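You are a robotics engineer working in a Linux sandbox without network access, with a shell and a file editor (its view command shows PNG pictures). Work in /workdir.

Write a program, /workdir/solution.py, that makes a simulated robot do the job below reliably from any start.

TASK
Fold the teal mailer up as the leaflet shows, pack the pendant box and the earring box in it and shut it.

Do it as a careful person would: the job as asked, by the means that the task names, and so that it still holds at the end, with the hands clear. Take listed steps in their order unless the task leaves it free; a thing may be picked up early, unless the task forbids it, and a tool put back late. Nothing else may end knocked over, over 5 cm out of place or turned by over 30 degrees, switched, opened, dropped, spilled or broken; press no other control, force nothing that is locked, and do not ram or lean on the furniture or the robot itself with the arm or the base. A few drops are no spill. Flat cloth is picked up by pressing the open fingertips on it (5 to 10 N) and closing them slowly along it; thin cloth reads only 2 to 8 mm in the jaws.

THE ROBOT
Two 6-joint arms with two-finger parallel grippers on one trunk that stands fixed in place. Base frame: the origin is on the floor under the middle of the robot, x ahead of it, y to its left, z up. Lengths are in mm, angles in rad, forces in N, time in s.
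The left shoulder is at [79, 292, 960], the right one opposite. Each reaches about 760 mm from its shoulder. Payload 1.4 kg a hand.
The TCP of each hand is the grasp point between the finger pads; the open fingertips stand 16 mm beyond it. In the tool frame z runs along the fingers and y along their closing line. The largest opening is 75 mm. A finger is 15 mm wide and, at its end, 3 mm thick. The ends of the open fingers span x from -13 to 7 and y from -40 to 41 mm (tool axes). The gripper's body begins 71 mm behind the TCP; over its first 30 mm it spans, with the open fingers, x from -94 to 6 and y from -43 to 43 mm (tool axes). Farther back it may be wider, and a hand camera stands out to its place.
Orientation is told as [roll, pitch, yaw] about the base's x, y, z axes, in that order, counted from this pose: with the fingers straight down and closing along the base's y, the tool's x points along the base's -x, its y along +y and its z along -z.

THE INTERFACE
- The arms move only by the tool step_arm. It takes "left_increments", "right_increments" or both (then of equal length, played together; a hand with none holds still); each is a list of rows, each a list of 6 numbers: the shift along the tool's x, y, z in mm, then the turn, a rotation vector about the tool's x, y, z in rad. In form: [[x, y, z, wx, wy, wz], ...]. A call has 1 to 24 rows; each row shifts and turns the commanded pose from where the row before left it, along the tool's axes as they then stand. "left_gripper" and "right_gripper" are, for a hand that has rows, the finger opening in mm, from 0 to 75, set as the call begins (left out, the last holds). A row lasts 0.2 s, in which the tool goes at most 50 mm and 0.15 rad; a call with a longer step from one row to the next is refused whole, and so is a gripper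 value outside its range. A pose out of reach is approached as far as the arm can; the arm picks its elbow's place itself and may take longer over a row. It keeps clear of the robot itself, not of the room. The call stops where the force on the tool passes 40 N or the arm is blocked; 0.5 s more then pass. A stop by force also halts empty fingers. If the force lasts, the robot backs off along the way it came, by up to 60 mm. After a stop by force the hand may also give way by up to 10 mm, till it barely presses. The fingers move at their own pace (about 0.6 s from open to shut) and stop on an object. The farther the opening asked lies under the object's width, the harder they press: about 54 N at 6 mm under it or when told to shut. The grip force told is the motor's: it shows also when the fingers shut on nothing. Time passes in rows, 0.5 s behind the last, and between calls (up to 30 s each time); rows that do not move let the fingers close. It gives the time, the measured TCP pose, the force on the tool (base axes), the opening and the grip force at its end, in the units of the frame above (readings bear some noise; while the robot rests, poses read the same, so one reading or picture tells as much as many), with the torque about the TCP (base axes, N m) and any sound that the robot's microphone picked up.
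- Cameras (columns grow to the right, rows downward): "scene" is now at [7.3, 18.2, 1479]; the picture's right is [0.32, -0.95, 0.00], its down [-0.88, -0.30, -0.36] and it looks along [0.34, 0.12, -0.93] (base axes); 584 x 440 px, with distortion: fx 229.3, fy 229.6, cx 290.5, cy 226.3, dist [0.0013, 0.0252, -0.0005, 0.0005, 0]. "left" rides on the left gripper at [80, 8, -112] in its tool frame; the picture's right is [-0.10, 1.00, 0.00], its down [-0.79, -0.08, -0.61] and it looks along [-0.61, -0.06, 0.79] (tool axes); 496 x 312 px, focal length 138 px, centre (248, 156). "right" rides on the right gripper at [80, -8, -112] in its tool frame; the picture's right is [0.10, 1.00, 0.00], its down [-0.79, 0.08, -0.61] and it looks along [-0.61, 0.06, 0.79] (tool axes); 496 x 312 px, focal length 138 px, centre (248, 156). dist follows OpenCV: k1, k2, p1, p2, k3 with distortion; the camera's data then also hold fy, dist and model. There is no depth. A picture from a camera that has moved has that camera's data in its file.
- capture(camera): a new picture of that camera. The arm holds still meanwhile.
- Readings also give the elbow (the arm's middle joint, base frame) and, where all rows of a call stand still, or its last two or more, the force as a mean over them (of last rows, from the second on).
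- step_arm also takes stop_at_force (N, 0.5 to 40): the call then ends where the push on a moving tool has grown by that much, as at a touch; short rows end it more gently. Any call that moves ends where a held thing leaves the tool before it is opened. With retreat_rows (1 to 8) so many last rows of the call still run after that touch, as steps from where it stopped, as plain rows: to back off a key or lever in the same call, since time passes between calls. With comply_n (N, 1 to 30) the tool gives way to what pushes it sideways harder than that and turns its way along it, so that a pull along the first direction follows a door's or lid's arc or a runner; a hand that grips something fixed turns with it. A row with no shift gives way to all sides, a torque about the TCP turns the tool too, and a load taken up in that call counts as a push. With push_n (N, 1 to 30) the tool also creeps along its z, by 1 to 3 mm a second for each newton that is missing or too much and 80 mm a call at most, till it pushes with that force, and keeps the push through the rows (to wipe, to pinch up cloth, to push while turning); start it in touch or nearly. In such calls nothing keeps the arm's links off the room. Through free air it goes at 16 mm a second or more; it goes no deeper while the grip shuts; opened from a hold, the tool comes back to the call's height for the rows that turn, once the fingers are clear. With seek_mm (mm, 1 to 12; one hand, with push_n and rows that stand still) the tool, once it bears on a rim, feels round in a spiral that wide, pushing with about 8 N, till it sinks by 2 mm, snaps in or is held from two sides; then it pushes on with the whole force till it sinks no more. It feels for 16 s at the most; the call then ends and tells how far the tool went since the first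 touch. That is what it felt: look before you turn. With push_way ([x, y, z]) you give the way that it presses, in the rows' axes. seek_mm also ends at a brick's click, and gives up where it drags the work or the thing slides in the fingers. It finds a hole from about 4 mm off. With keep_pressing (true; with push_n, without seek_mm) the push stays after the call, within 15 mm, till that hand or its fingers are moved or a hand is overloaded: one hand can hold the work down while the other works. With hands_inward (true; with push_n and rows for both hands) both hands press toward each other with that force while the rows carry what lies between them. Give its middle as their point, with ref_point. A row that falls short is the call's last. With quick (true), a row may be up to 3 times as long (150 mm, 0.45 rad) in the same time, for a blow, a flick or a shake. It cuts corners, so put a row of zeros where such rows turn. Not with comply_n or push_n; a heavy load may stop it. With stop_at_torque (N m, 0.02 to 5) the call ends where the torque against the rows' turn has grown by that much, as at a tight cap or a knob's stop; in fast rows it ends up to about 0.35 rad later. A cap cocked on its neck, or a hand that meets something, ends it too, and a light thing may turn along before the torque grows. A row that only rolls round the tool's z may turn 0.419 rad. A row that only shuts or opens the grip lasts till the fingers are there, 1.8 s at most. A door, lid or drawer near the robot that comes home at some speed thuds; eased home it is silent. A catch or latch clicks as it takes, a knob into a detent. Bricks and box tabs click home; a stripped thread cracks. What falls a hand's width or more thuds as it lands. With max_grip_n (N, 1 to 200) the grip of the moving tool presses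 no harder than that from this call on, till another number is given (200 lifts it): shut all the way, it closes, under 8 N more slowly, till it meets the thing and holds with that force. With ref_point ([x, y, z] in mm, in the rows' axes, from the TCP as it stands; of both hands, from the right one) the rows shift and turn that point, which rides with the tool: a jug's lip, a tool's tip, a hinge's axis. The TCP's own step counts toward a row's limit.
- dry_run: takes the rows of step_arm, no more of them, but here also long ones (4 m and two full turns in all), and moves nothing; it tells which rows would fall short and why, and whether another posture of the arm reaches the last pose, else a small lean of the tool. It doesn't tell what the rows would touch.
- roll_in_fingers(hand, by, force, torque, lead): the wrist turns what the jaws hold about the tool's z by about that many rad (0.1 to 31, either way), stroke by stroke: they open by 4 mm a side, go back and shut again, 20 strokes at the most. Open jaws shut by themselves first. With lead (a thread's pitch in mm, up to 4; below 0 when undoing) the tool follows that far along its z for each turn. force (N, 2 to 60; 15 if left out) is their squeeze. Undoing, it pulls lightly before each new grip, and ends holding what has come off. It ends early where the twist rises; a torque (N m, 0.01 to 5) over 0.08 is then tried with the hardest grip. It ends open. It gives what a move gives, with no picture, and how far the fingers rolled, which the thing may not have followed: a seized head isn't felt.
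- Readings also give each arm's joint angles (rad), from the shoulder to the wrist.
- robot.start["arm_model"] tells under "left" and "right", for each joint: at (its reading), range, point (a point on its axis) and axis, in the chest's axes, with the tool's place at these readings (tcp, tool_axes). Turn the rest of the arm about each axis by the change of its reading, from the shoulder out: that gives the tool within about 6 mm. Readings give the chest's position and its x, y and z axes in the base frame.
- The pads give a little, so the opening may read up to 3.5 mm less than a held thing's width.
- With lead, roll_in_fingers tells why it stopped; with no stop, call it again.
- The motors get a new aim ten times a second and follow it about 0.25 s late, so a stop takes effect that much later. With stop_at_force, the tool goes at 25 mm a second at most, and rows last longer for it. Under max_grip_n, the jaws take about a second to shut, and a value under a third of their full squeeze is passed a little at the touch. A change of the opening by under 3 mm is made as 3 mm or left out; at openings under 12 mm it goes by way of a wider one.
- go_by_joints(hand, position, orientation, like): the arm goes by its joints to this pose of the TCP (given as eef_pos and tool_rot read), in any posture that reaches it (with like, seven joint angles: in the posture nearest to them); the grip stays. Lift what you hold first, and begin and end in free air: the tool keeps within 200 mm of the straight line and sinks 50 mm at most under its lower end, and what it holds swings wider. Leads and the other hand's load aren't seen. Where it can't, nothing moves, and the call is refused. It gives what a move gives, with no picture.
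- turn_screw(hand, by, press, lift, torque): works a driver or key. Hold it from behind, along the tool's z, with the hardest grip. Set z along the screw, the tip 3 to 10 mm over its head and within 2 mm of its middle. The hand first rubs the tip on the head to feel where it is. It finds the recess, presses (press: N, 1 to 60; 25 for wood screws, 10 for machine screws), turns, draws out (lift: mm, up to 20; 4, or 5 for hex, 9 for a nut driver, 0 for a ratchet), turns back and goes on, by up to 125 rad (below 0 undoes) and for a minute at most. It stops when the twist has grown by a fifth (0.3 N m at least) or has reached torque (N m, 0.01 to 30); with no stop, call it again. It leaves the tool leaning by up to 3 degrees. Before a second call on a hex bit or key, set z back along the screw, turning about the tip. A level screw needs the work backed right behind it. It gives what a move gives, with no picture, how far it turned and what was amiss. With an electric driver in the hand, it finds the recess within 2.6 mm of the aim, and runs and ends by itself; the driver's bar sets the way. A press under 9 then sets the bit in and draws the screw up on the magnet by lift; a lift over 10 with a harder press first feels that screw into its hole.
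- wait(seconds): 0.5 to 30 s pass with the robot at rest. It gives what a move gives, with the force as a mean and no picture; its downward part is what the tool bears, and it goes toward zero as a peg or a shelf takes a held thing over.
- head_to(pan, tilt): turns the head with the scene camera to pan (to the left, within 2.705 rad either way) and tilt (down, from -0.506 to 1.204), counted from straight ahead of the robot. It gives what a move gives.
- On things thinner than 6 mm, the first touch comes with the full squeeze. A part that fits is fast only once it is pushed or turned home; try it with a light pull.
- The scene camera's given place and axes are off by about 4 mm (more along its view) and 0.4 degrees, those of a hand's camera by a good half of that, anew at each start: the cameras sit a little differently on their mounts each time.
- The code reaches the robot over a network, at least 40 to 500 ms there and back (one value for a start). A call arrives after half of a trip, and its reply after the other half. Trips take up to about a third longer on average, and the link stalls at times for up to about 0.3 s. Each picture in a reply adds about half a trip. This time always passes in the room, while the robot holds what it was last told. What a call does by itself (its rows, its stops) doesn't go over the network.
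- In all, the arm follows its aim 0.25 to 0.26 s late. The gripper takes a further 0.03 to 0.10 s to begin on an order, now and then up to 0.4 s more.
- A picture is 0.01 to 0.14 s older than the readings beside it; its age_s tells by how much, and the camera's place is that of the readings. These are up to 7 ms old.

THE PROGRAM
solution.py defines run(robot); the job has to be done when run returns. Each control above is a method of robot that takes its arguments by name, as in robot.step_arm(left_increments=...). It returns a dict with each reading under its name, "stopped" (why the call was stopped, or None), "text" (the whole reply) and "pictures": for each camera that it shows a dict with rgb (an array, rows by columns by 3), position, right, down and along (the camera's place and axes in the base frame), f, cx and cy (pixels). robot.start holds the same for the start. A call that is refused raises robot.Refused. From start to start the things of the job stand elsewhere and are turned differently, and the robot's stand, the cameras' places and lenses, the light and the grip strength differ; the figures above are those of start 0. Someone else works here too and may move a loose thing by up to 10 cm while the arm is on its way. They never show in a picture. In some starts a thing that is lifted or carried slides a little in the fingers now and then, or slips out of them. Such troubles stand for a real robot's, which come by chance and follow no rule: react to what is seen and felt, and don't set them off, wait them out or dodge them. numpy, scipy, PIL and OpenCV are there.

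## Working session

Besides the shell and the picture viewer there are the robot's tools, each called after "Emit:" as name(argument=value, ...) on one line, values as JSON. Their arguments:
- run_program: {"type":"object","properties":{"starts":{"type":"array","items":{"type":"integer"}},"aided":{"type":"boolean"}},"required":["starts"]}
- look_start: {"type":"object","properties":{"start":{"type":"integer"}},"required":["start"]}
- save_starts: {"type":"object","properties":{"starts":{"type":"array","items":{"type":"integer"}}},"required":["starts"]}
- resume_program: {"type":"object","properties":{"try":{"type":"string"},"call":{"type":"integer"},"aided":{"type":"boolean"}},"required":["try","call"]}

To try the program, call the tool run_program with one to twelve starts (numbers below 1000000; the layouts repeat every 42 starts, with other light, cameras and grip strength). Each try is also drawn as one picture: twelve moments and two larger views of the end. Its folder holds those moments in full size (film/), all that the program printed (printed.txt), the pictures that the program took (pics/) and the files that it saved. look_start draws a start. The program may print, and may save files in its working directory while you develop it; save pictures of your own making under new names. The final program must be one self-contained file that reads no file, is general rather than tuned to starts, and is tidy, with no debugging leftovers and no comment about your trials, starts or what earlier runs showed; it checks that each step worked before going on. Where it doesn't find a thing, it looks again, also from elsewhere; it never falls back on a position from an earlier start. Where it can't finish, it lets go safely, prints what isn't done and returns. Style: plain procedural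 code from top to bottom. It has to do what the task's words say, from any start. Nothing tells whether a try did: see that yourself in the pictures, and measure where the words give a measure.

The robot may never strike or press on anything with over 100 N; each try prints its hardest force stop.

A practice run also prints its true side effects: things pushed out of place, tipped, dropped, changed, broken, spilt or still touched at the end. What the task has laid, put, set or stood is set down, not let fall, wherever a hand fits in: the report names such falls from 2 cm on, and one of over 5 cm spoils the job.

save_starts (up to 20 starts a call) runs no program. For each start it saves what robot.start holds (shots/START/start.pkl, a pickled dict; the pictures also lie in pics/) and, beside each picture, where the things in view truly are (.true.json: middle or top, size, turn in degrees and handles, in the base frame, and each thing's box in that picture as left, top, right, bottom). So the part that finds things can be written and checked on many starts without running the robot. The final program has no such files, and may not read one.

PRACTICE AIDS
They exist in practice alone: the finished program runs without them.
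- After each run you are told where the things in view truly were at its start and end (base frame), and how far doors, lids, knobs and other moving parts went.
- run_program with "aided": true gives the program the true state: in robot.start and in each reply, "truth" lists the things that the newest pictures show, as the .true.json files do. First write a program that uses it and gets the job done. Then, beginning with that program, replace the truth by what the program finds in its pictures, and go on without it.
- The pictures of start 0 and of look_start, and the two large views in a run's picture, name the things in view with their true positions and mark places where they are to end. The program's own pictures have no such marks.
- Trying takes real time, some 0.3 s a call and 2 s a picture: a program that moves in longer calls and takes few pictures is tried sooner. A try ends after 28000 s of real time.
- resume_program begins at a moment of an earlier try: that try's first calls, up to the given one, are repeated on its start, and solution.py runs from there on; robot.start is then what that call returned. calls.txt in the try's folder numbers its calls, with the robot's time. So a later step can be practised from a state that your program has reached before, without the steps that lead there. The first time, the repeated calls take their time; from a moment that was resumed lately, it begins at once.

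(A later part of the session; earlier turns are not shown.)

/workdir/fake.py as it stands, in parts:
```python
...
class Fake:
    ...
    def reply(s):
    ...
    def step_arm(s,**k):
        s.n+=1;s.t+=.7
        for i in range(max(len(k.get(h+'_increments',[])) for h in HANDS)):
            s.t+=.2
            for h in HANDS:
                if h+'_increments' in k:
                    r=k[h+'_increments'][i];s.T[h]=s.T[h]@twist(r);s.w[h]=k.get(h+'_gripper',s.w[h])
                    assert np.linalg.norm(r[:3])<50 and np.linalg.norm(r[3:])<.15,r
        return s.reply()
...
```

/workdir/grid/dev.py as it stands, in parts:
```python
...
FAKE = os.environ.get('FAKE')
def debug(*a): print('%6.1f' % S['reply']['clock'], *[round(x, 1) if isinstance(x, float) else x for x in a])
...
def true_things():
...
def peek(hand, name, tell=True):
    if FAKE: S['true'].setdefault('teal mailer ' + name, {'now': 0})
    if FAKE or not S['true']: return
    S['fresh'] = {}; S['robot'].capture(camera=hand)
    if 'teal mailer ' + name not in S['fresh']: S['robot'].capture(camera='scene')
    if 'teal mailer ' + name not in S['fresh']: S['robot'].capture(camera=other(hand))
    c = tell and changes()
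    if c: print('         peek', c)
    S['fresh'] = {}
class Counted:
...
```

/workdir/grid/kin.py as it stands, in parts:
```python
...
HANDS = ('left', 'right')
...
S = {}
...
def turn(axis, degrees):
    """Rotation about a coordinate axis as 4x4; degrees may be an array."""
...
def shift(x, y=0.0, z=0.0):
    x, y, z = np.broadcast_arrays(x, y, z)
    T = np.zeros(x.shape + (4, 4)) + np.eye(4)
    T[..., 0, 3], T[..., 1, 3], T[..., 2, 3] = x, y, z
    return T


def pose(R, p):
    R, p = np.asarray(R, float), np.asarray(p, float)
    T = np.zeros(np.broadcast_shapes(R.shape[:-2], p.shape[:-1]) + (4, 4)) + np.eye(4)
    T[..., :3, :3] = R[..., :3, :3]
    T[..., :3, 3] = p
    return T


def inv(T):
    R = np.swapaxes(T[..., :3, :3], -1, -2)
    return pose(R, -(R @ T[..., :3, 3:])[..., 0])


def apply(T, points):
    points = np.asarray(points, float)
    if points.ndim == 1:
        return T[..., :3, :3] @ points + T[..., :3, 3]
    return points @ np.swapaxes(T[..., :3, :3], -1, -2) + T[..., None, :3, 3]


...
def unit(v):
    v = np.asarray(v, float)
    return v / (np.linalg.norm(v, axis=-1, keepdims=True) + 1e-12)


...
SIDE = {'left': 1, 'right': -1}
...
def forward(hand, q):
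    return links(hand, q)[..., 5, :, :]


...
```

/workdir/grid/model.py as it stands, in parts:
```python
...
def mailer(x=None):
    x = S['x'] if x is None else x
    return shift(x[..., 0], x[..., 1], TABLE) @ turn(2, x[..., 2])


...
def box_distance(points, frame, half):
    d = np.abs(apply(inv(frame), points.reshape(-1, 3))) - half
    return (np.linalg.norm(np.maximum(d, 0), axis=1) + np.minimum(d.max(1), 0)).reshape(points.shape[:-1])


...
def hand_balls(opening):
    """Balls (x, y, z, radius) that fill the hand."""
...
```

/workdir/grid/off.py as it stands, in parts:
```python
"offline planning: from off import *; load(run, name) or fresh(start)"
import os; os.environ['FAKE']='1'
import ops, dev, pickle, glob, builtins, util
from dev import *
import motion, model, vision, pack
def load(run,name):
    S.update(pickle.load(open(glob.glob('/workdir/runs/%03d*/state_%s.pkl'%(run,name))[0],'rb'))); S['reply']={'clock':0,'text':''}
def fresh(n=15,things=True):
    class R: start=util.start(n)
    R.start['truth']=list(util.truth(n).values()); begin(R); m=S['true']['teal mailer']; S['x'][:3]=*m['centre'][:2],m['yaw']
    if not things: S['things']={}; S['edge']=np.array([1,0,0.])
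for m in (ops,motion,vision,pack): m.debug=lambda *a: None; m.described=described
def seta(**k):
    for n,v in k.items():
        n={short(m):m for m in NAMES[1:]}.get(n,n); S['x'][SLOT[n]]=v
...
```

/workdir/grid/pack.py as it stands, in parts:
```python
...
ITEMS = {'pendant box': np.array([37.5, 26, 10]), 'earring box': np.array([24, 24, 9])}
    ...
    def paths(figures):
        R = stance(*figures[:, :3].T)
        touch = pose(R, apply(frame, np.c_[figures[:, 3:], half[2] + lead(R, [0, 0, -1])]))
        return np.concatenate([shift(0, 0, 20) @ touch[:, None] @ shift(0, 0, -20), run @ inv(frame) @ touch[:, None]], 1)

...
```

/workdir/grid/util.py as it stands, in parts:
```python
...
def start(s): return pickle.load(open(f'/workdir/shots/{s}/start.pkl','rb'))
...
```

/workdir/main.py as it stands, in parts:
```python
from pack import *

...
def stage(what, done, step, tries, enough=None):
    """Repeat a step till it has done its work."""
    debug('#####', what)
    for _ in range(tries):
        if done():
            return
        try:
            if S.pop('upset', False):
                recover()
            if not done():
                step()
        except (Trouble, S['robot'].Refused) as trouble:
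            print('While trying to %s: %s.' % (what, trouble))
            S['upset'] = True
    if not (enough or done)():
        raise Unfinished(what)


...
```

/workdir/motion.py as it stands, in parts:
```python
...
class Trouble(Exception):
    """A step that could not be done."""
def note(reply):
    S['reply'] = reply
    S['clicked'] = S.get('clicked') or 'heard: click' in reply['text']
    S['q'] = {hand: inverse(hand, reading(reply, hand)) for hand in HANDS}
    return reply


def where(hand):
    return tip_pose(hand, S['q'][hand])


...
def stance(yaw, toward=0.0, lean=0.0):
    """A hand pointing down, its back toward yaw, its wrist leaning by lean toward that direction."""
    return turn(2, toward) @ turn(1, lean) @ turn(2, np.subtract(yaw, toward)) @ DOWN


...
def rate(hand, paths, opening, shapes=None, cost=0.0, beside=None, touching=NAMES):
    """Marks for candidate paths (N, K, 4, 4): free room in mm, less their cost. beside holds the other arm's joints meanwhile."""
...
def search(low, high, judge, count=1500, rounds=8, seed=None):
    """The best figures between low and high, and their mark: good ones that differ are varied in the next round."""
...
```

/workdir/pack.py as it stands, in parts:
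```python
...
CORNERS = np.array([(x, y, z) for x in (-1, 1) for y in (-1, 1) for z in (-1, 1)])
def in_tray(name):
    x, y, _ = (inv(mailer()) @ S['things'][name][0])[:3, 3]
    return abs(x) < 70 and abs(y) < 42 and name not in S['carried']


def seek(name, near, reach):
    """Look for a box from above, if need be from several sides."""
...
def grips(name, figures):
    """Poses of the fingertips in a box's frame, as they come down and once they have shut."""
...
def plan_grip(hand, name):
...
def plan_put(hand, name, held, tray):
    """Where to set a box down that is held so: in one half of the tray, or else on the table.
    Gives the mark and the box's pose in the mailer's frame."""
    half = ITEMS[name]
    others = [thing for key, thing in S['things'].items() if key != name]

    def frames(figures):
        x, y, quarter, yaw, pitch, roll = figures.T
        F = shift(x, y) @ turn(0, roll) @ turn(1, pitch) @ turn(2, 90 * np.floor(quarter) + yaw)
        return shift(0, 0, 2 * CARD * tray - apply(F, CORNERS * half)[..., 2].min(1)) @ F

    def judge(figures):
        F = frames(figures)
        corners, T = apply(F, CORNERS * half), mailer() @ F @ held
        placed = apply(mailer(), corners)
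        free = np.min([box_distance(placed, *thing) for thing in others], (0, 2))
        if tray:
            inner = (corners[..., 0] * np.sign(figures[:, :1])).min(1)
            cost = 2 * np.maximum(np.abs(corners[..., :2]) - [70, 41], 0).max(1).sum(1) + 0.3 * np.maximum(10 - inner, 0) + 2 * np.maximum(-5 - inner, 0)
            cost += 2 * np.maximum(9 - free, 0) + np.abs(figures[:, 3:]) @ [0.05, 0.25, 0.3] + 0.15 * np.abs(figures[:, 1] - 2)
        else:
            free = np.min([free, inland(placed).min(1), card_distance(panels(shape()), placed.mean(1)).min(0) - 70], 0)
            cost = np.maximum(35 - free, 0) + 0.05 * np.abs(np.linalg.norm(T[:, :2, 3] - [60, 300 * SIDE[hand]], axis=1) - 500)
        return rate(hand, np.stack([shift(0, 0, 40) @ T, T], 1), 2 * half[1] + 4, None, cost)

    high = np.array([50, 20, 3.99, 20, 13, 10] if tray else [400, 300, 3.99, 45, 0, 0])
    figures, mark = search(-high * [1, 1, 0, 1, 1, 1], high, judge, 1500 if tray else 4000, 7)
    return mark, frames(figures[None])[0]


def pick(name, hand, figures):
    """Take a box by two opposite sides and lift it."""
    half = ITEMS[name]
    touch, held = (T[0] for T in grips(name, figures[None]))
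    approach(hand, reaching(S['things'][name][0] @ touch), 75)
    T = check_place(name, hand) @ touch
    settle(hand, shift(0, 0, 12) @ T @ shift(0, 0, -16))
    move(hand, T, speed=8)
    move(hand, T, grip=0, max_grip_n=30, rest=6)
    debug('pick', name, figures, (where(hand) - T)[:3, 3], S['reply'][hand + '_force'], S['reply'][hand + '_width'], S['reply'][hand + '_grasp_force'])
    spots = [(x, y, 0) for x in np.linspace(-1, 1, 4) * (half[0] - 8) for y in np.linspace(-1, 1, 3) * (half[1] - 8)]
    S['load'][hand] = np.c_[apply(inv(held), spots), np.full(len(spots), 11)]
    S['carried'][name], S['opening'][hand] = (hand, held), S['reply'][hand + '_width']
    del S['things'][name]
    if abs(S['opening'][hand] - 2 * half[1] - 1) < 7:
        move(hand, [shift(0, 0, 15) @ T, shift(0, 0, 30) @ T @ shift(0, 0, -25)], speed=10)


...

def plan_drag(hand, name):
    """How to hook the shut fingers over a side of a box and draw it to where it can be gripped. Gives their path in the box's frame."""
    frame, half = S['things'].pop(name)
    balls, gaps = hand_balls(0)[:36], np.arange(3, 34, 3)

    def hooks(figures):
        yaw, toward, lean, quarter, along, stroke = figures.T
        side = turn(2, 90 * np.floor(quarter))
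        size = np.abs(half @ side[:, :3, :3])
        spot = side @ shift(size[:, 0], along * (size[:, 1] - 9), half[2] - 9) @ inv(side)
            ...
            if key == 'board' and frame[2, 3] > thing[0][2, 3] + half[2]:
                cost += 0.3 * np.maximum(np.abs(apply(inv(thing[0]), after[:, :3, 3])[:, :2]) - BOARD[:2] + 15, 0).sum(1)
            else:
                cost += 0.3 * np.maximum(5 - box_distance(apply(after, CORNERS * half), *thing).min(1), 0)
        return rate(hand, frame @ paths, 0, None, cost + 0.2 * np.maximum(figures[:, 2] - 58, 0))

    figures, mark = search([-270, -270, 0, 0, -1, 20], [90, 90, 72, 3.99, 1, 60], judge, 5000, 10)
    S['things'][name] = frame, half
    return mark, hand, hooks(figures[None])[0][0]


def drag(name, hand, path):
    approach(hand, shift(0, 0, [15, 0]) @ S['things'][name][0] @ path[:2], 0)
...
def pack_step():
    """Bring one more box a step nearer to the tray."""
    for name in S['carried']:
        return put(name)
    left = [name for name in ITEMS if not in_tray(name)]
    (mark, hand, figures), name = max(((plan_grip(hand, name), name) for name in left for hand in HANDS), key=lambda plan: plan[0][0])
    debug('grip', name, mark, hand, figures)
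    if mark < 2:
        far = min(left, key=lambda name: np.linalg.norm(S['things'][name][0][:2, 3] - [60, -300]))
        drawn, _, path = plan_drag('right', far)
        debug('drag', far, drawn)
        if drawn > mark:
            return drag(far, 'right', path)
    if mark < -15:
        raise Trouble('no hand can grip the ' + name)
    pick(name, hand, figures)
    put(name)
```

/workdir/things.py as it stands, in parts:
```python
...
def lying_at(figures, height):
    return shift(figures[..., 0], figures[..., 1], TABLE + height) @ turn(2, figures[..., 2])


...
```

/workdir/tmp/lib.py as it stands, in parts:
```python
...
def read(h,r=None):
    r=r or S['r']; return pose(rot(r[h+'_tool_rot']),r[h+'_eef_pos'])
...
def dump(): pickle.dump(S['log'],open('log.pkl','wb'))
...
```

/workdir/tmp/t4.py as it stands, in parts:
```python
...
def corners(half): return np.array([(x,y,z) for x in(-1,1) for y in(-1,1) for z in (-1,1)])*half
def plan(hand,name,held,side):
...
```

```bash
cd /workdir && python3 - <<'E'
s=open('dev.py').read()
s=s.replace('from pack import *','from main import *')
a=s.index('if FAKE:\n    def look')
s=s[:a]+'''def item_truth(name):
    t = S['fresh'].get(name)
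    return t and (t['centre'], t['yaw'], t['tilt'])
if FAKE:
    def look(*loose, by=None, otherwise=None): pass
    def survey():
        m = S['true']['teal mailer']; S['x'][:3] = *m['centre'][:2], m['yaw']; true_things(); S['surveyed'] = True
        import pickle; c = pickle.load(open('/workdir/corners.pkl', 'rb'))[int(FAKE) % 42]
        corner = lying_at(np.array(c), 0); S['edge'] = np.r_[corner[:2, 1], corner[:2, 1] @ c[:2]]; S['things']['wall'] = corner @ shift(300), np.array([300, 2000, 2000])
    def spotted(views, name, near, reach): return True
    def find_board(*a): pass
    def pictures(*a): return []
begin0, stage0, run0 = begin, stage, run
def begin(robot):
    if not FAKE: sys.stdout = open('out.txt', 'w', buffering=1)
    if 'STATE' in globals(): return resume(robot)
    begin0(Counted(robot))
    S.update(calls=0, log=[], told={}, fresh={}, passed=set())
    S['true'] = {t['name']: t for t in robot.start.get('truth') or []}
def checkpoint(name=''):
    "the state, to be embedded for resume_program"
    state = {k: v for k, v in S.items() if k not in ('robot', 'log')}
    state['reply'] = {k: v for k, v in S['reply'].items() if k not in ('pictures', 'truth')}
    if not FAKE: pickle.dump(state, open('state_%d.pkl' % S['calls'], 'wb'))
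    debug('==', S['calls'], name)
def stage(what, done, step, tries, enough=None):
    def marked():
        checkpoint(what); step()
    key = what + str(S.get('rolled', ''))
    if key not in S['passed']: stage0(what, done, marked, tries, enough)
    S['passed'].add(key)
    if what == 'roll the left wall': S['passed'].discard('fold the left lid wing')
def resume(robot):
    import base64
    S.update(pickle.loads(base64.b64decode(STATE)), robot=Counted(robot), log=[])
    if FAKE:
        robot.G = globals(); robot.T = {h: forward(h, S['sent'][h]) for h in HANDS}; robot.w = dict(S['opening']); note(robot.reply())
    elif 'left_eef_pos' in robot.start: note(robot.start)
def run(robot):
    t = time.time()
    try: run0(robot)
    except Exception:
        import traceback; traceback.print_exc(file=sys.stdout)
    if S['true'] and not FAKE: S['told'] = {}; look()
    debug('END real %d cpu %d' % (time.time() - t, time.process_time()))
    if not FAKE: pickle.dump(S['log'], open('log.pkl', 'wb'))
'''
open('dev.py','w').write(s)
s=open('main.py').read()
s=s.replace("    debug('#####', what)\n","")
open('main.py','w').write(s)
s=open('fake.py').read()
s=s.replace("os.environ['FAKE']='1'","os.environ['FAKE']=sys.argv[1]")
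open('fake.py','w').write(s)
s=open('off.py').read()
s=s.replace("S['x'][:3]=*m['centre'][:2],m['yaw']\n","S['x'][:3]=*m['centre'][:2],m['yaw']; true_things()\n").replace("import motion, model, vision, pack","import motion, model, vision, pack, things, main").replace("for m in (ops,motion,vision,pack)","for m in (ops,motion,vision,pack,things,main)")
open('off.py','w').write(s)
s=open('mk.sh').read()
s=s.replace('\\|things\\)','\\|things\\|main\\)')
open('mk.sh','w').write(s)
import pickle
c={0:(615.6,-438.7,-44.7),2:(176.5,-452.9,-89.8),3:(182.9,-446,-89.8),5:(268.7,-453.8,-90.4),41:(325.2,-513.1,-89.6),20:(710.7,-538.6,-45.2),29:(762.6,-442,-44.6),39:(642.5,-397.5,-45.5),37:(650.3,-335.5,-44.8),11:(619.2,-444.5,-44.4),1:(667.8,-434.5,-46.3),27:(734.4,-395.3,-44.4),34:(684,-367.5,-45.3),35:(622.4,-481.2,-45.9)}
pickle.dump(c,open('corners.pkl','wb'))
E
cat > b.sh <<'E'
#!/bin/bash
cd /workdir; ./mk.sh kin.py model.py motion.py vision.py things.py ops.py pack.py main.py dev.py "$@"
E
chmod +x b.sh; pkill -f g.py; cat grid/g0.txt grid/g1.txt | sort -n | tail -4; ./b.sh && export OMP_NUM_THREADS=1 OPENBLAS_NUM_THREADS=1 && (python3 fake.py 39 > tmp/f39.txt 2>&1 & python3 fake.py 2 > tmp/f2.txt 2>&1; wait); grep -v '^ *[0-9.]* *\(pin\|push\|got\|squee\|seat\|shutting\|lever\)' tmp/f39.txt | cut -c1-170
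```

```text
390 10 -80 13 13 -38 12 0 6 3 13 8 7 8 4 8 -5 8 -5 -27 -16 9 6 -59 12
390 65 -60 13 13 11 13 10 6 2 14 -2 -1 -27 6 2 -15 8 -6 -27 -64 4 5 -99 -1
390 65 -70 13 13 9 13 9 6 4 13 9 4 -25 1 4 -18 8 -5 -26 -54 7 5 -99 10
390 65 -80 13 13 5 13 1 6 4 13 7 6 9 5 7 -6 10 -6 -27 -42 9 6 -32 12
   0.0 == 0 find the mailer and the boxes
   0.0 == 0 slide the blank within reach
   0.0 slide [393.7  61.8 -67.1] [404.8  67.9 -64.6] -4.6 14.7 14.7
  22.9 == 17 slide the blank within reach
  22.9 == 17 fold the right inner wall
  22.9 plan lever right inner wall 12.8
  43.3 == 29 fold the left inner wall
  43.3 plan lever left inner wall 12.8
  64.9 == 41 fold the left lid wing
  64.9 plan lever left lid wing 8.6
  82.4 == 52 fold the front wall
  82.4 plan lever front wall 12.9
 100.3 == 63 fold the front wall
 100.3 plan right front wall work 12 pin 9
 133.3 == 79 fold the back wall
 133.3 plan left lid work 11 pin 7
 169.4 == 96 fold the back wall
 169.4 plan left lid work 10 pin 4
 204.4 == 114 flatten the lid wing
 204.4 plan left left lid wing work 14, same pin
 208.7 fork left [  0.2 -48.1 -48.   22.6  -2.8] (-104 48 118|y18 l41>-164) (-105 57 118|y-5 l42>172)
 221.4 == 122 slide the tray within reach
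 221.4 slide [420.  45. -78.] [412.4  56.5 -71.3] 17.4 12.8 14.0
 251.7 == 143 slide the tray within reach
 251.7 == 143 fold the left back ear
 251.7 plan left left back ear work 10 pin 12
 282.8 == 158 fold the left front ear
 282.8 plan left left front ear work 8, same pin
 300.4 == 166 fold the right back ear
 300.4 plan right right back ear work 9 pin 11
 333.3 == 183 fold the right front ear
 333.3 plan right right front ear work 10, same pin
 350.7 == 191 roll the left wall
 350.7 plan left left outer wall work 10 pin 12
 384.8 == 208 roll the left wall
 384.8 plan left left inner wall work -5 pin 14
 400.1 bite left [ 0.8 22.4 -0.1  0.6 38. ]
 421.9 == 229 roll the right wall
 421.9 plan right right outer wall work 11 pin 14
 451.3 == 245 roll the right wall
 451.3 plan right right inner wall work -15, same pin
 451.3 plan right right inner wall work -6 pin 13
 462.4 bite right [ 0.4 23.  -0.4  0.2 38.4]
 485.0 == 266 find the boxes
 491.8 == 268 pack the boxes
 491.8 grip earring box 9.1 right [  4.   -0.  -37.1   0.    0. ]
 500.0 pick earring box [  4.   -0.  -37.1   0.    0. ] [ 0. -0. -0.] [0, 0, 0] 2.6 0
While trying to pack the boxes: the earring box is not between the fingers.
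 513.8 == 278 pack the boxes
 513.8 grip earring box -9.3 right [  3.5   0.2 -39.6   0.    0. ]
 513.8 drag earring box -0.8
 519.9 drag earring box (170 177 12|y-7 l25>-96) (170 177 12|y-7 l25>-96) [0, 0, 0]
 529.6 == 284 pack the boxes
 529.6 grip earring box -16.8 right [  0.5   1.3 -36.8  -0.   -0. ]
 529.6 drag earring box -18.3
While trying to pack the boxes: no hand can grip the earring box.
 538.2 == 288 pack the boxes
 538.2 grip earring box -17.4 right [  0.   -0.4 -37.3   0.1  -0.5]
 538.2 drag earring box -19.1
While trying to pack the boxes: no hand can grip the earring box.
 548.2 == 292 pack the boxes
 548.2 grip earring box -16.9 right [  0.2  -0.3 -37.3   0.1   0.1]
 548.2 drag earring box -18.7
While trying to pack the boxes: no hand can grip the earring box.
 554.4 == 296 pack the boxes
 554.4 grip earring box -18.5 right [  0.7   9.  -37.7  -0.1   0.4]
 554.4 drag earring box -19.0
While trying to pack the boxes: no hand can grip the earring box.
 561.8 == 300 pack the boxes
 561.8 grip earring box -17.4 right [  0.    5.2 -37.3  -0.1   0. ]
 561.8 drag earring box -19.0
While trying to pack the boxes: no hand can grip the earring box.
 567.8 == 304 pack the boxes
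 567.8 grip earring box -17.4 right [  0.8   2.4 -37.8  -0.2   0.2]
 567.8 drag earring box -18.3
While trying to pack the boxes: no hand can grip the earring box.
 580.1 == 309 pack the boxes
 580.1 grip earring box -17.4 right [  0.3  -2.4 -36.6  -0.1  -0.2]
 580.1 drag earring box -19.0
While trying to pack the boxes: no hand can grip the earring box.
 587.3 == 313 pack the boxes
 587.3 grip earring box -16.6 right [  0.3   0.  -37.8  -0.    0. ]
 587.3 drag earring box -19.0
While trying to pack the boxes: no hand can grip the earring box.
 595.5 == 317 pack the boxes
 595.5 grip earring box -17.4 right [  0.5  -0.7 -35.5   0.   -0.4]
 595.5 drag earring box -19.0
While trying to pack the boxes: no hand can grip the earring box.
 602.7 == 321 pack the boxes
 602.7 grip earring box -16.8 right [  0.9   0.8 -37.   -0.    0.1]
 602.7 drag earring box -18.8
While trying to pack the boxes: no hand can grip the earring box.
 611.1 == 325 pack the boxes
 611.1 grip earring box -16.8 right [  0.4   0.  -38.3   0.1  -0. ]
 611.1 drag earring box -19.0
While trying to pack the boxes: no hand can grip the earring box.
 617.5 == 329 pack the boxes
 617.5 grip earring box -17.1 right [  0.9   2.8 -37.9   0.   -0. ]
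 617.5 drag earring box -18.2
While trying to pack the boxes: no hand can grip the earring box.
Not done: could not pack the boxes, nor go on to the steps after it.
 623.7 END real 167 cpu 165
calls 331 cpu 167
```

```bash
cd /workdir && python3 - <<'E'
s=open('fake.py').read()
s=s.replace("s.w[h]=k.get(h+'_gripper',s.w[h])","s.w[h]=49 if k.get('max_grip_n')==30 else k.get(h+'_gripper',s.w[h])")
open('fake.py','w').write(s)
E
cat > fs.sh <<'E'
#!/bin/bash
grep -v '^ *[0-9.]* *\(pin\|push\|got\|squee\|seat\|shutting\|lever\|==\|fork\|bite\|clamp\|down\)' tmp/f$1.txt | cut -c8-150 | sed -e 's/^plan //' -e 's/ work//' | awk '{printf "%s | ", $0} END {print ""}'
E
chmod +x fs.sh; ./fs.sh 2 | cut -c1-1800; export OMP_NUM_THREADS=1 OPENBLAS_NUM_THREADS=1; (python3 fake.py 29 > tmp/f29.txt 2>&1 & python3 fake.py 20 > tmp/f20.txt 2>&1; wait); ./fs.sh 29| cut -c1-2600; ./fs.sh 20| cut -c1-2600
```

```text
slide [393.7  61.3 -67.6] [372.3 105.6 -70.3] -6.3 14.7 14.7 | lever right inner wall 12.9 | lever left inner wall 12.9 | lever left lid wing 8.9 | lever front wall 12.8 | right front wall 9 pin 6 | left lid 10 pin 7 | left lid 10 pin 4 | left left lid wing 14, same pin | slide [421.7  58.  -77.6] [407.7  59.6 -72.6] -9.0 11.3 13.4 | left left back ear 13 pin 6 | left left front ear 8, same pin | right right back ear 7 pin 11 | right right front ear 8, same pin | left left outer wall 9 pin 12 | left left inner wall -5 pin 14 | right right outer wall -1 pin 14 | right right outer wall -3 pin 14 | right right inner wall -8, same pin | right right inner wall -5 pin 13 | grip pendant box 9.7 right [  3.4  -0.3 -28.7   0.1   0. ] | pick pendant box [  3.4  -0.3 -28.7   0.1   0. ] [-0.  0.  0.] [0, 0, 0] 2.6 0 | rying to pack the boxes: the pendant box is not between the fingers. |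 grip earring box 9.8 right [  1.9  -0.2 -30.7   0.1   0. ] | pick earring box [  1.9  -0.2 -30.7   0.1   0. ] [ 0.  0. -0.] [0, 0, 0] 2.6 0 | rying to pack the boxes: the earring box is not between the fingers. | grip earring box -9.0 right [  2.5  -1.4 -31.5   0.1   0.1] | drag pendant box 4.5 | drag pendant box (247 -113 14|y122 l0>-87) (247 -113 14|y122 l0>-180) [0, 0, 0] | grip earring box -9.1 right [  2.9  -0.1 -30.9   0.1   0.3] | drag pendant box -15.0 | pick earring box [  2.9  -0.1 -30.9   0.1   0.3] [ 0.  0. -0.] [0, 0, 0] 2.6 0 | rying to pack the boxes: the earring box is not between the fingers. | grip earring box -8.8 right [  1.5   0.2 -30.8   0.1  -0. ] | drag pendant box -13.4 | pick earring box [  1.5   0.2 -30.8   0.1  -0. ] [-0. -0. -0.] [0, 0, 0] 2.6 0 | rying to pack the boxes: the earring box is not between the fingers. | grip earring box -8.7 right [  1.5  -0.3 -29.8   0.1 
slide [400.7  54.5 -68.7] [424.4  61.8 -59.9] -10.7 13.5 14.6 | lever right inner wall 10.7 | lever left inner wall 12.9 | lever left lid wing 7.4 | lever front wall 12.5 | right front wall 9 pin 11 | left lid 10 pin 6 | left lid 6 pin 3 | left left lid wing 14, same pin | slide [421.8  44.1 -76.2] [411.3  49.3 -72.5] -6.8 12.8 14.0 | left left back ear 11 pin 11 | left left front ear 10, same pin | right right back ear 8 pin 5 | right right front ear 8, same pin | left left outer wall 10 pin 12 | left left inner wall -5 pin 14 | right right outer wall 9 pin 14 | right right inner wall -9, same pin | right right inner wall -5 pin 14 | grip earring box 8.6 right [  3.5  -4.  -36.6  -0.1  -0. ] | pick earring box [  3.5  -4.  -36.6  -0.1  -0. ] [ 0.  0. -0.] [0, 0, 0] 49 0 | put earring box 11.3 (-37 11 13|y91 l37>-78) | rying to pack the boxes: no room for the right hand at its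 goal. | put earring box 11.2 (-38 9 14|y92 l36>-75) | grip pendant box -767.2 right [  1.3   0.  -29.9  -0.    0. ] | drag pendant box 3.0 | drag pendant box (277 252 23|y-174 l48>-86) (277 252 23|y-174 l48>-86) [0, 0, 0] | grip pendant box -11.9 right [  0.5   0.2 -50.    0.   -0.5] | drag pendant box -3.7 | drag pendant box (243 247 14|y-1 l48>-91) (243 247 14|y-1 l48>-91) [0, 0, 0] | grip pendant box -13.0 right [  1.6   6.8 -47.3 -10.   -0.8] | drag pendant box -21.8 | pick pendant box [  1.6   6.8 -47.3 -10.   -0.8] [0. 0. 0.] [0, 0, 0] 49 0 | put pendant box 11.5 (-164 -152 13|y-161 l47>19) | grip pendant box 9.0 left [ 3.5 -0.7 29.5 -0.2  0.5] | pick pendant box [ 3.5 -0.7 29.5 -0.2  0.5] [0. 0. 0.] [0, 0, 0] 49 0 | put pendant box 14.7 (-374 208 7|y-11 l30>-11) | grip pendant box 14.4 left [  1.    0.5 -30.9   0.1   0. ] | pick pendant box [  1.    0.5 -30.9   0.1   0. ] [0. 0. 0.] [0, 0, 0] 49 0 | put pendant box 10.1 (38 3 16|y93 l31>-106) | right right lid wing 7 pin 14 | left left lid wing 13 pin 10 | left tuck flap -3 pin 10 | right tuck flap 9 pin 13 | prop left (-1 56 33|y36 l64>155) | shut right [ 0.3 33.3  2.5  2.1 17. ] | ler is folded, packed and shut. | END real 162 cpu 161 | 99 cpu 163 | 
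slide [395.  45. -69.] [415.5   4.5 -44. ] 32.2 14.6 14.7 | lever right inner wall 12.8 | lever left inner wall 12.8 | lever left lid wing 7.5 | lever front wall 12.8 | right front wall 9 pin 10 | left lid 11 pin 7 | left lid 10 pin 3 | left left lid wing 14, same pin | slide [420.  45. -78.] [407.5  45.  -73.5] 78.4 12.1 13.7 | left left back ear 9 pin 12 | left left front ear 7, same pin | right right back ear 9 pin 7 | right right front ear 9, same pin | left left outer wall 9 pin 13 | left left inner wall -5 pin 14 | right right outer wall 9 pin 14 | right right inner wall -19, same pin | right right inner wall -6 pin 13 | grip pendant box 3.5 right [  1.5  18.9 -50.    0.3  -0.6] | pick pendant box [  1.5  18.9 -50.    0.3  -0.6] [ 0.  0. -0.] [0, 0, 0] 49 0 | put pendant box -12.0 (247 76 9|y160 l50>-20) | grip pendant box 14.6 right [  1.    0.2 -30.5  -0.   -0.1] | pick pendant box [  1.    0.2 -30.5  -0.   -0.1] [0. 0. 0.] [0, 0, 0] 49 0 | put pendant box 10.8 (37 -0 14|y90 l30>-105) | rying to pack the boxes: no room for the right hand at its goal. | put pendant box 10.3 (-40 -1 15|y91 l31>-69) | grip earring box -193.6 right [ 3.5 14.3 48.5  4.5  1. ] | drag earring box 2.1 | drag earring box (330 278 21|y-167 l60>-78) (330 278 21|y-167 l60>-78) [0, 0, 0] | grip earring box -245.9 right [  2.4 -22.   35.4 -10.    1. ] | drag earring box -14.5 | drag earring box (311 278 11|y-171 l53>-81) (311 278 11|y-171 l53>-81) [0, 0, 0] | grip earring box -32.6 right [  0.8   0.3 -49.3   8.   -1. ] | drag earring box -31.2 | drag earring box (324 275 1|y-22 l43>-112) (324 275 1|y-22 l43>-112) [0, 0, 0] | grip earring box -241.4 right [  2.2 -22.   35.8 -10.    1. ] | drag earring box -39.8 | drag earring box (319 269 -9|y168 l53>-78) (319 269 -9|y168 l53>-78) [0, 0, 0] | grip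 earring box -60.9 right [  0.7  -3.2 -45.3  10.   -1. ] | drag earring box -41.7 | drag earring box (302 263 -19|y-170 l46>-79) (302 263 -19|y-170 l46>-79) [0, 0, 0] | grip earring box -81.4 right [  0.    2.3 -43.5   7.9  -1. ] | drag earring box -61.3 | drag earring box (281 256 -29|y-164 l46>-75) (281 256 -29|y-164 l46>-75) [0, 0, 0] | grip earring box -103.9 right [  0.    9.  -42.3  -2.   -0.9] | drag earring box -90.7 | drag earring box (261 254 -39|y-22 l47>-112) (261 254 -39|y-22 l47>-112) [0, 0, 0] | grip earring box -134.2 right [  0.    0.7 -41.5   2.8  -1. ] | drag earring box -120.5 | rying to pack the boxes: no room for the right hand at its goal. | grip earring box -134.5 right [  0.5   3.6 -42.8   2.5  -0.4] | drag earring box -120.0 | rying to pack the boxes: no room 
```

```bash
cd /workdir && python3 - <<'E'
s=open('pack.py').read()
s=s.replace("""    return mark, hand, hooks(figures[None])[0][0]


def drag(name, hand, path):""","""    paths, after, _ = hooks(figures[None])
    return mark, paths[0], after[0]


def drag(name, hand, path, after):""")
s=s.replace("Gives their path in the box's frame.","Gives the mark, their path in the box's frame and where the box should end.")
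s=s.replace("""    del S['things'][name]
    S['things'][name] = shift(0, 0, -10) @ pose(np.eye(4), path[-1][:3, 3]), ITEMS[name]
    seek(name, path[-1][:2, 3], 30)
""","""    S['things'][name] = after, ITEMS[name]
    seek(name, after[:2, 3], 20)
""")
s=s.replace("drawn, _, path = plan_drag('right', far)","drawn, *way = plan_drag('right', far)").replace("return drag(far, 'right', path)","return drag(far, 'right', *way)")
s=s.replace("np.stack([shift(0, 0, 40) @ T, T], 1), 2 * half[1] + 4","shift(0, 0, [95 * tray, 40, 0]) @ T[:, None], 2 * half[1] + 4")
s=s.replace("[50, 20, 3.99, 20, 13, 10] if tray else [400, 300, 3.99, 45, 0, 0]","[50, 20, 3.99, 20, 13, 13] if tray else [400, 300, 3.99, 45, 10, 10]")
s=s.replace("- [60, 300 * SIDE[hand]], axis=1) - 500)\n","- [60, 300 * SIDE[hand]], axis=1) - 530)\n")
s=s.replace("            cost += 2 * np.maximum(9 - free, 0) + np.abs(figures[:, 3:]) @ [0.05, 0.25, 0.3] + 0.15 * np.abs(figures[:, 1] - 2)\n","            cost += 2 * np.maximum(9 - free, 0) + 0.05 * np.abs(figures[:, 3]) + 0.15 * np.abs(figures[:, 1] - 2)\n")
s=s.replace("2 * half[1] + 4, None, cost)","2 * half[1] + 4, None, cost + 0.25 * np.abs(figures[:, 4:]).sum(1))")
open('pack.py','w').write(s)
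E
cat > tmp/t5.py <<'E'
import sys; sys.path.insert(0,'/workdir')
from off import *
for n in map(int,sys.argv[1:]):
    fresh(n); S['x'][:3]=420,45,-78
    seta(fw=89,bw=89,llw=-4,lbe=90,lfe=90,rbe=90,rfe=90,low=90,lwt=81,liw=99,row=90,rwt=81,riw=99)
    o=[n]
    for k in range(7):
        left=[m for m in ITEMS if not in_tray(m)]
        if not left: break
        (mark,hand,f),name=max(((plan_grip('right',m),m) for m in left),key=lambda p:p[0][0])
        o+=['| grip',name[:3],'%.0f'%mark,f[1:3].round()]
        if mark<2:
            far=min(left,key=lambda m:np.linalg.norm(S['things'][m][0][:2,3]-[60,-300]))
            d,path,after=plan_drag('right',far); o+=['drag %.0f'%d]
            if d>mark:
                d=after[:2,3]-[60,-300]; o+=['-> %.0f %.0f'%(np.linalg.norm(d),(np.degrees(np.arctan2(after[1,0],after[0,0])-np.arctan2(d[1],d[0]))+90)%180-90)]
                S['things'][far]=after,ITEMS[far]; continue
        held=grips(name,f[None])[1][0]
        m,pl=plan_put(hand,name,held,True); o+=['put %.0f'%m]
        if m<-6: m,pl=plan_put(hand,name,held,False); o+=['table %.0f'%m]
        S['things'][name]=pose(turn(2,np.degrees(np.arctan2(*(mailer()@pl)[1::-1,0]))),(mailer()@pl)[:3,3]),ITEMS[name]; o+=[pl[:2,3].round()]
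    print(*o,flush=True)
E
export OMP_NUM_THREADS=1 OPENBLAS_NUM_THREADS=1; (python3 tmp/t5.py 1 4 20 22 29 33 2 5 13 & python3 tmp/t5.py 34 37 39 27 19 7 3 41 36; wait)
```

```text
1 | grip ear 9 [ -0. -34.] put 12 [-34.   5.] | grip pen -767 [  1. -29.] drag 7 -> 683 15 | grip pen 6 [ -1. -47.] put -16 table 14 [390. 115.] | grip pen 15 [ -1. -30.] put 9 [32.  2.]
34 | grip ear -5 [ -2. -50.] drag 13 -> 605 -22 | grip pen 6 [ 15. -38.] put 11 [33.  2.] | grip ear -6 [-11. -50.] drag 4 -> 696 80 | grip ear 3 [ 15. -50.] put 2 [-38.  13.]
4 | grip ear 6 [  9. -45.] put 9 [-37.  10.] | grip pen -27 [ 22. -50.] drag 6 -> 679 -9 | grip pen 7 [  4. -50.] put -5 [41.  2.]
37 | grip ear 4 [  1. -23.] put 10 [36.  1.] | grip pen -767 [  1. -30.] drag 8 -> 636 38 | grip pen 8 [ -8. -45.] put 9 [-38.   1.]
39 | grip ear 9 [ -0. -40.] put 11 [-34.   3.] | grip pen -767 [  0. -30.] drag 1 -> 703 36 | grip pen 0 [-22. -50.] drag 6 -> 698 13 | grip pen 8 [ -0. -50.] put -8 table 14 [393. 108.] | grip pen 14 [  0. -33.] put 10 [38.  2.]
20 | grip pen 4 [ 19. -50.] put -10 table 13 [204. 124.] | grip pen 15 [ -0. -32.] put 11 [36.  2.] | grip ear -207 [11. 42.] drag 1 -> 703 -78 | grip ear -206 [22. 35.] drag 4 -> 699 -82 | grip ear 0 [  0. -50.] drag 6 -> 702 -79 | grip ear -1 [ -0. -50.] drag 4 -> 698 88 | grip ear 6 [ -0. -50.] put 2 [-32.  15.]
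22 | grip ear 9 [ -1. -34.] put 12 [36.  5.] | grip pen -70 [-18.  43.] drag 9 -> 655 15 | grip pen 9 [ -0. -44.] put 0 [-35.   3.]
27 | grip pen 7 [  0. -50.] put -10 table 14 [399.  96.] | grip pen 14 [ -0. -36.] put 11 [37.  2.] | grip ear -15 [ 14. -50.] drag 2 -> 718 8 | grip ear -256 [22. 42.] drag -0 -> 721 25 | grip ear -223 [ 9. 50.] drag 1 -> 714 1 | grip ear -287 [22. 39.] drag 1 -> 714 18 | grip ear -174 [22. 46.] drag 3 -> 710 -3
29 | grip ear 9 [ -0. -39.] put 11 [-37.   5.] | grip pen -767 [  0. -30.] drag 3 -> 711 -15 | grip pen 2 [ 18. -50.] drag 5 -> 708 9 | grip pen 5 [ -4. -50.] put -8 table 14 [-205. -131.] | grip pen 13 [  1. -43.] put 5 [41.  2.]
19 | grip pen 8 [ -4. -49.] put 7 [-31.   2.] | grip ear -1 [ 12. -50.] drag 7 -> 659 10 | grip ear 8 [  0. -50.] put 6 [40.  3.]
7 | grip ear 7 [  1. -50.] put 7 [-35.  14.] | grip pen -4 [ 11. -46.] drag 13 -> 615 -18 | grip pen 9 [  1. -39.] put 8 [34.  0.]
3 | grip ear 10 [  0. -31.] put 12 [-37.   5.] | grip pen 9 [ -0. -24.] put 11 [36.  1.]
41 | grip pen 10 [  0. -30.] put 11 [28.  3.] | grip ear 10 [ -0. -31.] put 9 [-42.   2.]
33 | grip ear 9 [  1. -38.] put 11 [-31.  13.] | grip pen -44 [ 13. -49.] drag 10 -> 630 -13 | grip pen -0 [ 22. -43.] drag 12 -> 609 -19 | grip pen -6 [ 22. -37.] drag 14 -> 616 -17 | grip pen -17 [ 22. -37.] drag 13 -> 619 5 | grip pen 2 [ 18. -42.] drag 9 -> 618 -19 | grip pen -34 [ 22. -44.] drag 6 -> 621 3
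36 | grip ear 8 [ -0. -41.] put 11 [36.  2.] | grip pen 7 [ -0. -50.] put -16 table 13 [400. 104.] | grip pen 15 [  0. -30.] put 9 [-34.   1.]
2 | grip ear 10 [  0. -30.] put 12 [-35.   2.] | grip pen 10 [ -1. -30.] put 11 [38.  2.]
5 | grip ear 10 [  0. -29.] put 12 [-36.   2.] | grip pen 10 [  0. -30.] put 10 [35. -2.]
13 | grip pen 8 [ -0. -50.] put 0 [35.  2.] | grip ear 1 [ 12. -50.] drag 3 -> 692 4 | grip ear 1 [  2. -50.] drag 5 -> 691 -9 | grip ear 5 [  3. -50.] put 5 [-37.  11.]
```

```bash
cd /workdir && python3 - <<'E'
s=open('pack.py').read()
a=s.index('def plan_drag'); b=s.index('def drag(')
s=s[:a]+'''def plan_drag(name, quarter):
    """How the shut right hand hooks one side of a box and draws it to where it can be gripped.
    Gives the mark for that and the later grip, the path in the box's frame and where the box should end."""
    frame, half = S['things'].pop(name)
    balls, gaps, side = hand_balls(0)[:36], np.arange(3, 34, 3), turn(2, quarter)
    out, wide, _ = np.abs(half @ side[:3, :3])

    def hooks(figures):
        yaw, toward, lean, along, stroke = figures.T
        R = inv(frame) @ stance(yaw, toward, lean)
        tried = pose(R[:, None], (side @ shift(out + gaps, along[:, None], half[2] - 9))[..., :3, 3])
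        clear = (box_distance(apply(tried, balls[:, :3]), np.eye(4), half) - balls[:, 3]).min(-1) > 0
        touch = tried[np.arange(len(figures)), clear.argmax(1)]
        steps = shift([6, 6, 0, 0] - stroke[:, None] * [0, 0, 0.5, 1], 0, [26, 0, 0, 0])
        share = stroke / (1 + (along / 25) ** 2)  # a box that is drawn off its middle turns rather than follows
        after = frame @ side @ shift(-share) @ turn(2, np.degrees(share * along / 25 ** 2)) @ inv(side)
        return side @ steps @ inv(side) @ touch[:, None], after, ~clear.any(1)

    def judge(figures):
        paths, after, jammed = hooks(figures)
        way = after[:, :2, 3] - [60, -300]
        awry = np.degrees(np.arccos(np.abs(unit(way)[:, None] @ after[:, :2, :1 + (half[0] == half[1])]).max((1, 2)).clip(0, 1)))
        cost = 0.15 * np.maximum(np.linalg.norm(way, axis=1) + 1.3 * np.maximum(awry - 12, 0) - 640, 0) + 99 * jammed + 0.03 * figures[:, 4]
        for key, thing in S['things'].items():
            if key == 'board' and frame[2, 3] > thing[0][2, 3] + half[2]:
                cost += 0.3 * np.maximum(np.abs(apply(inv(thing[0]), after[:, :3, 3])[:, :2]) - BOARD[:2] + 15, 0).sum(1)
            else:
                cost += 0.3 * np.maximum(5 - box_distance(apply(after, CORNERS * half), *thing).min(1), 0)
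        return rate('right', frame @ paths, 0, None, cost + 0.2 * np.maximum(figures[:, 2] - 58, 0))

    figures, _ = search([-270, -270, 0, 8 - wide, 20], [90, 90, 72, wide - 8, 60], judge, 2500, 10)
    (path,), (after,), _ = hooks(figures[None])
    mark = rate('right', (frame @ path)[None], 0)[0]
    S['things'][name] = after, half
    mark = min(mark + 6, plan_grip('right', name)[0])
    S['things'][name] = frame, half
    return mark, name, path, after


'''+s[b:]
s=s.replace("""def drag(name, hand, path, after):
""","""def drag(name, path, after, hand='right'):
""")
old=s[s.index("    if mark < 2:\n"):s.index("    pick(name, hand, figures)\n    put")]
s=s.replace(old,"""    if mark < 0:
        drawn, *way = max((plan_drag(name, quarter) for name in left for quarter in (0, 90, 180, 270)), key=lambda plan: plan[0])
        debug('drag', way[0], drawn)
        if drawn > mark + 4:
            return drag(*way)
    if mark < -35:
        raise Trouble('no hand can grip the ' + name)
""")
s=s.replace("axis=1) - 530)\n","axis=1) - 530)\n            cost += 0.015 * np.linalg.norm(T[:, :3, 3] - where(hand)[:3, 3], axis=1)\n")
open('pack.py','w').write(s)
s=open('tmp/t5.py').read()
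a=s.index("        if mark<2:"); b=s.index("        held=")
s=s[:a]+"""        if mark<0:
            d,far,path,after=max((plan_drag(m,q) for m in left for q in (0,90,180,270)),key=lambda p:p[0]); o+=['drag',far[:3],'%.0f'%d]
            if d>mark+4:
                d=after[:2,3]-[60,-300]; o+=['-> %.0f %.0f'%(np.linalg.norm(d),(np.degrees(np.arctan2(after[1,0],after[0,0])-np.arctan2(d[1],d[0]))+90)%180-90)]
                S['things'][far]=after,ITEMS[far]; continue
"""+s[b:]
open('tmp/t5.py','w').write(s)
E
export OMP_NUM_THREADS=1 OPENBLAS_NUM_THREADS=1; time (python3 tmp/t5.py 1 4 20 29 33 & python3 tmp/t5.py 34 39 27 7 22; wait)
```

```text
1 | grip ear 9 [ -0. -34.] put 12 [-34.   5.] | grip pen -767 [  1. -29.] drag pen 9 -> 667 16 | grip pen 9 [ -0. -48.] put -6 table 9 [383. 100.] | grip pen 14 [ -0. -33.] put 10 [36.  0.]
4 | grip ear 7 [  6. -50.] put 9 [37. 12.] | grip pen -41 [ 16. -50.] drag pen 8 -> 675 -4 | grip pen 7 [  5. -50.] put -2 [-32.   2.]
34 | grip ear -5 [ -2. -50.] drag pen 9 -> 626 -21 | grip pen 8 [  3. -46.] put 10 [-29.   2.] | grip ear -5 [-11. -50.] drag ear 8 -> 647 -81 | grip ear 8 [ -0. -44.] put 7 [42.  6.]
20 | grip pen 4 [ 22. -50.] put -7 table 8 [212. 111.] | grip pen 14 [ -1. -30.] put 10 [35.  1.] | grip ear -187 [15. 50.] drag ear 7 -> 677 -12 | grip ear 7 [ -0. -50.] put 1 [-35.  13.]
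39 | grip ear 9 [ -1. -40.] put 11 [34. 15.] | grip pen -767 [ -1. -31.] drag pen -2 -> 676 48 | grip pen 2 [-22. -50.] put -9 table 7 [400. 113.] | grip pen 15 [  0. -31.] put 10 [-38.  -0.]
29 | grip ear 9 [ -0. -35.] put 11 [34.  8.] | grip pen -767 [  0. -31.] drag pen 8 -> 664 -11 | grip pen 8 [  1. -48.] put 5 [-37.   1.]
27 | grip pen 7 [  0. -50.] put 3 [-39.   1.] | grip ear -208 [-22.  41.] drag ear 8 -> 655 -12 | grip ear 8 [  7. -48.] put 9 [36. 12.]
33 | grip ear 9 [ -1. -36.] put 11 [-36.  10.] | grip pen -65 [ 21. -45.] drag pen 6 -> 628 -21 | grip pen 6 [ 17. -39.] put 9 [32.  1.]
7 | grip ear 5 [  4. -50.] put 7 [35. 14.] | grip pen -3 [ 12. -48.] drag pen 7 -> 605 -39 | grip pen 7 [ 13. -41.] put 8 [-38.   1.]
22 | grip ear 9 [ -3. -37.] put 11 [-35.   1.] | grip pen -88 [-19.  50.] drag pen 10 -> 653 12 | grip pen 10 [ -1. -48.] put 9 [34.  2.]
real	0m54.247s
user	1m36.218s
sys	0m1.791s
```

```bash
cd /workdir && ls && cat b.sh && wc -l kin.py model.py motion.py vision.py things.py ops.py pack.py main.py dev.py
```

```text
__pycache__
b.sh
cal0.py
calls.sh
colfit.py
corners.pkl
crop.py
dev.py
embed.py
fake.py
fit0.py
fs.sh
grid
kin.py
lib.py
logpics.py
logv.py
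main.py
mk.sh
model.py
mont.py
motion.py
off.py
old
ops.py
out.sh
outs.sh
pack.py
pics
plot.py
prim.py
runs
shots
show.sh
solution.py
spheres.npy
start0
state.py
things.py
tmp
util.py
vision.py
vt.py
x0.py
x1.py
x2.py
x3.py
#!/bin/bash
cd /workdir; ./mk.sh kin.py model.py motion.py vision.py things.py ops.py pack.py main.py dev.py "$@"
   114 kin.py
   205 model.py
   241 motion.py
   292 vision.py
   101 things.py
   722 ops.py
   221 pack.py
   220 main.py
   116 dev.py
  2232 total
```

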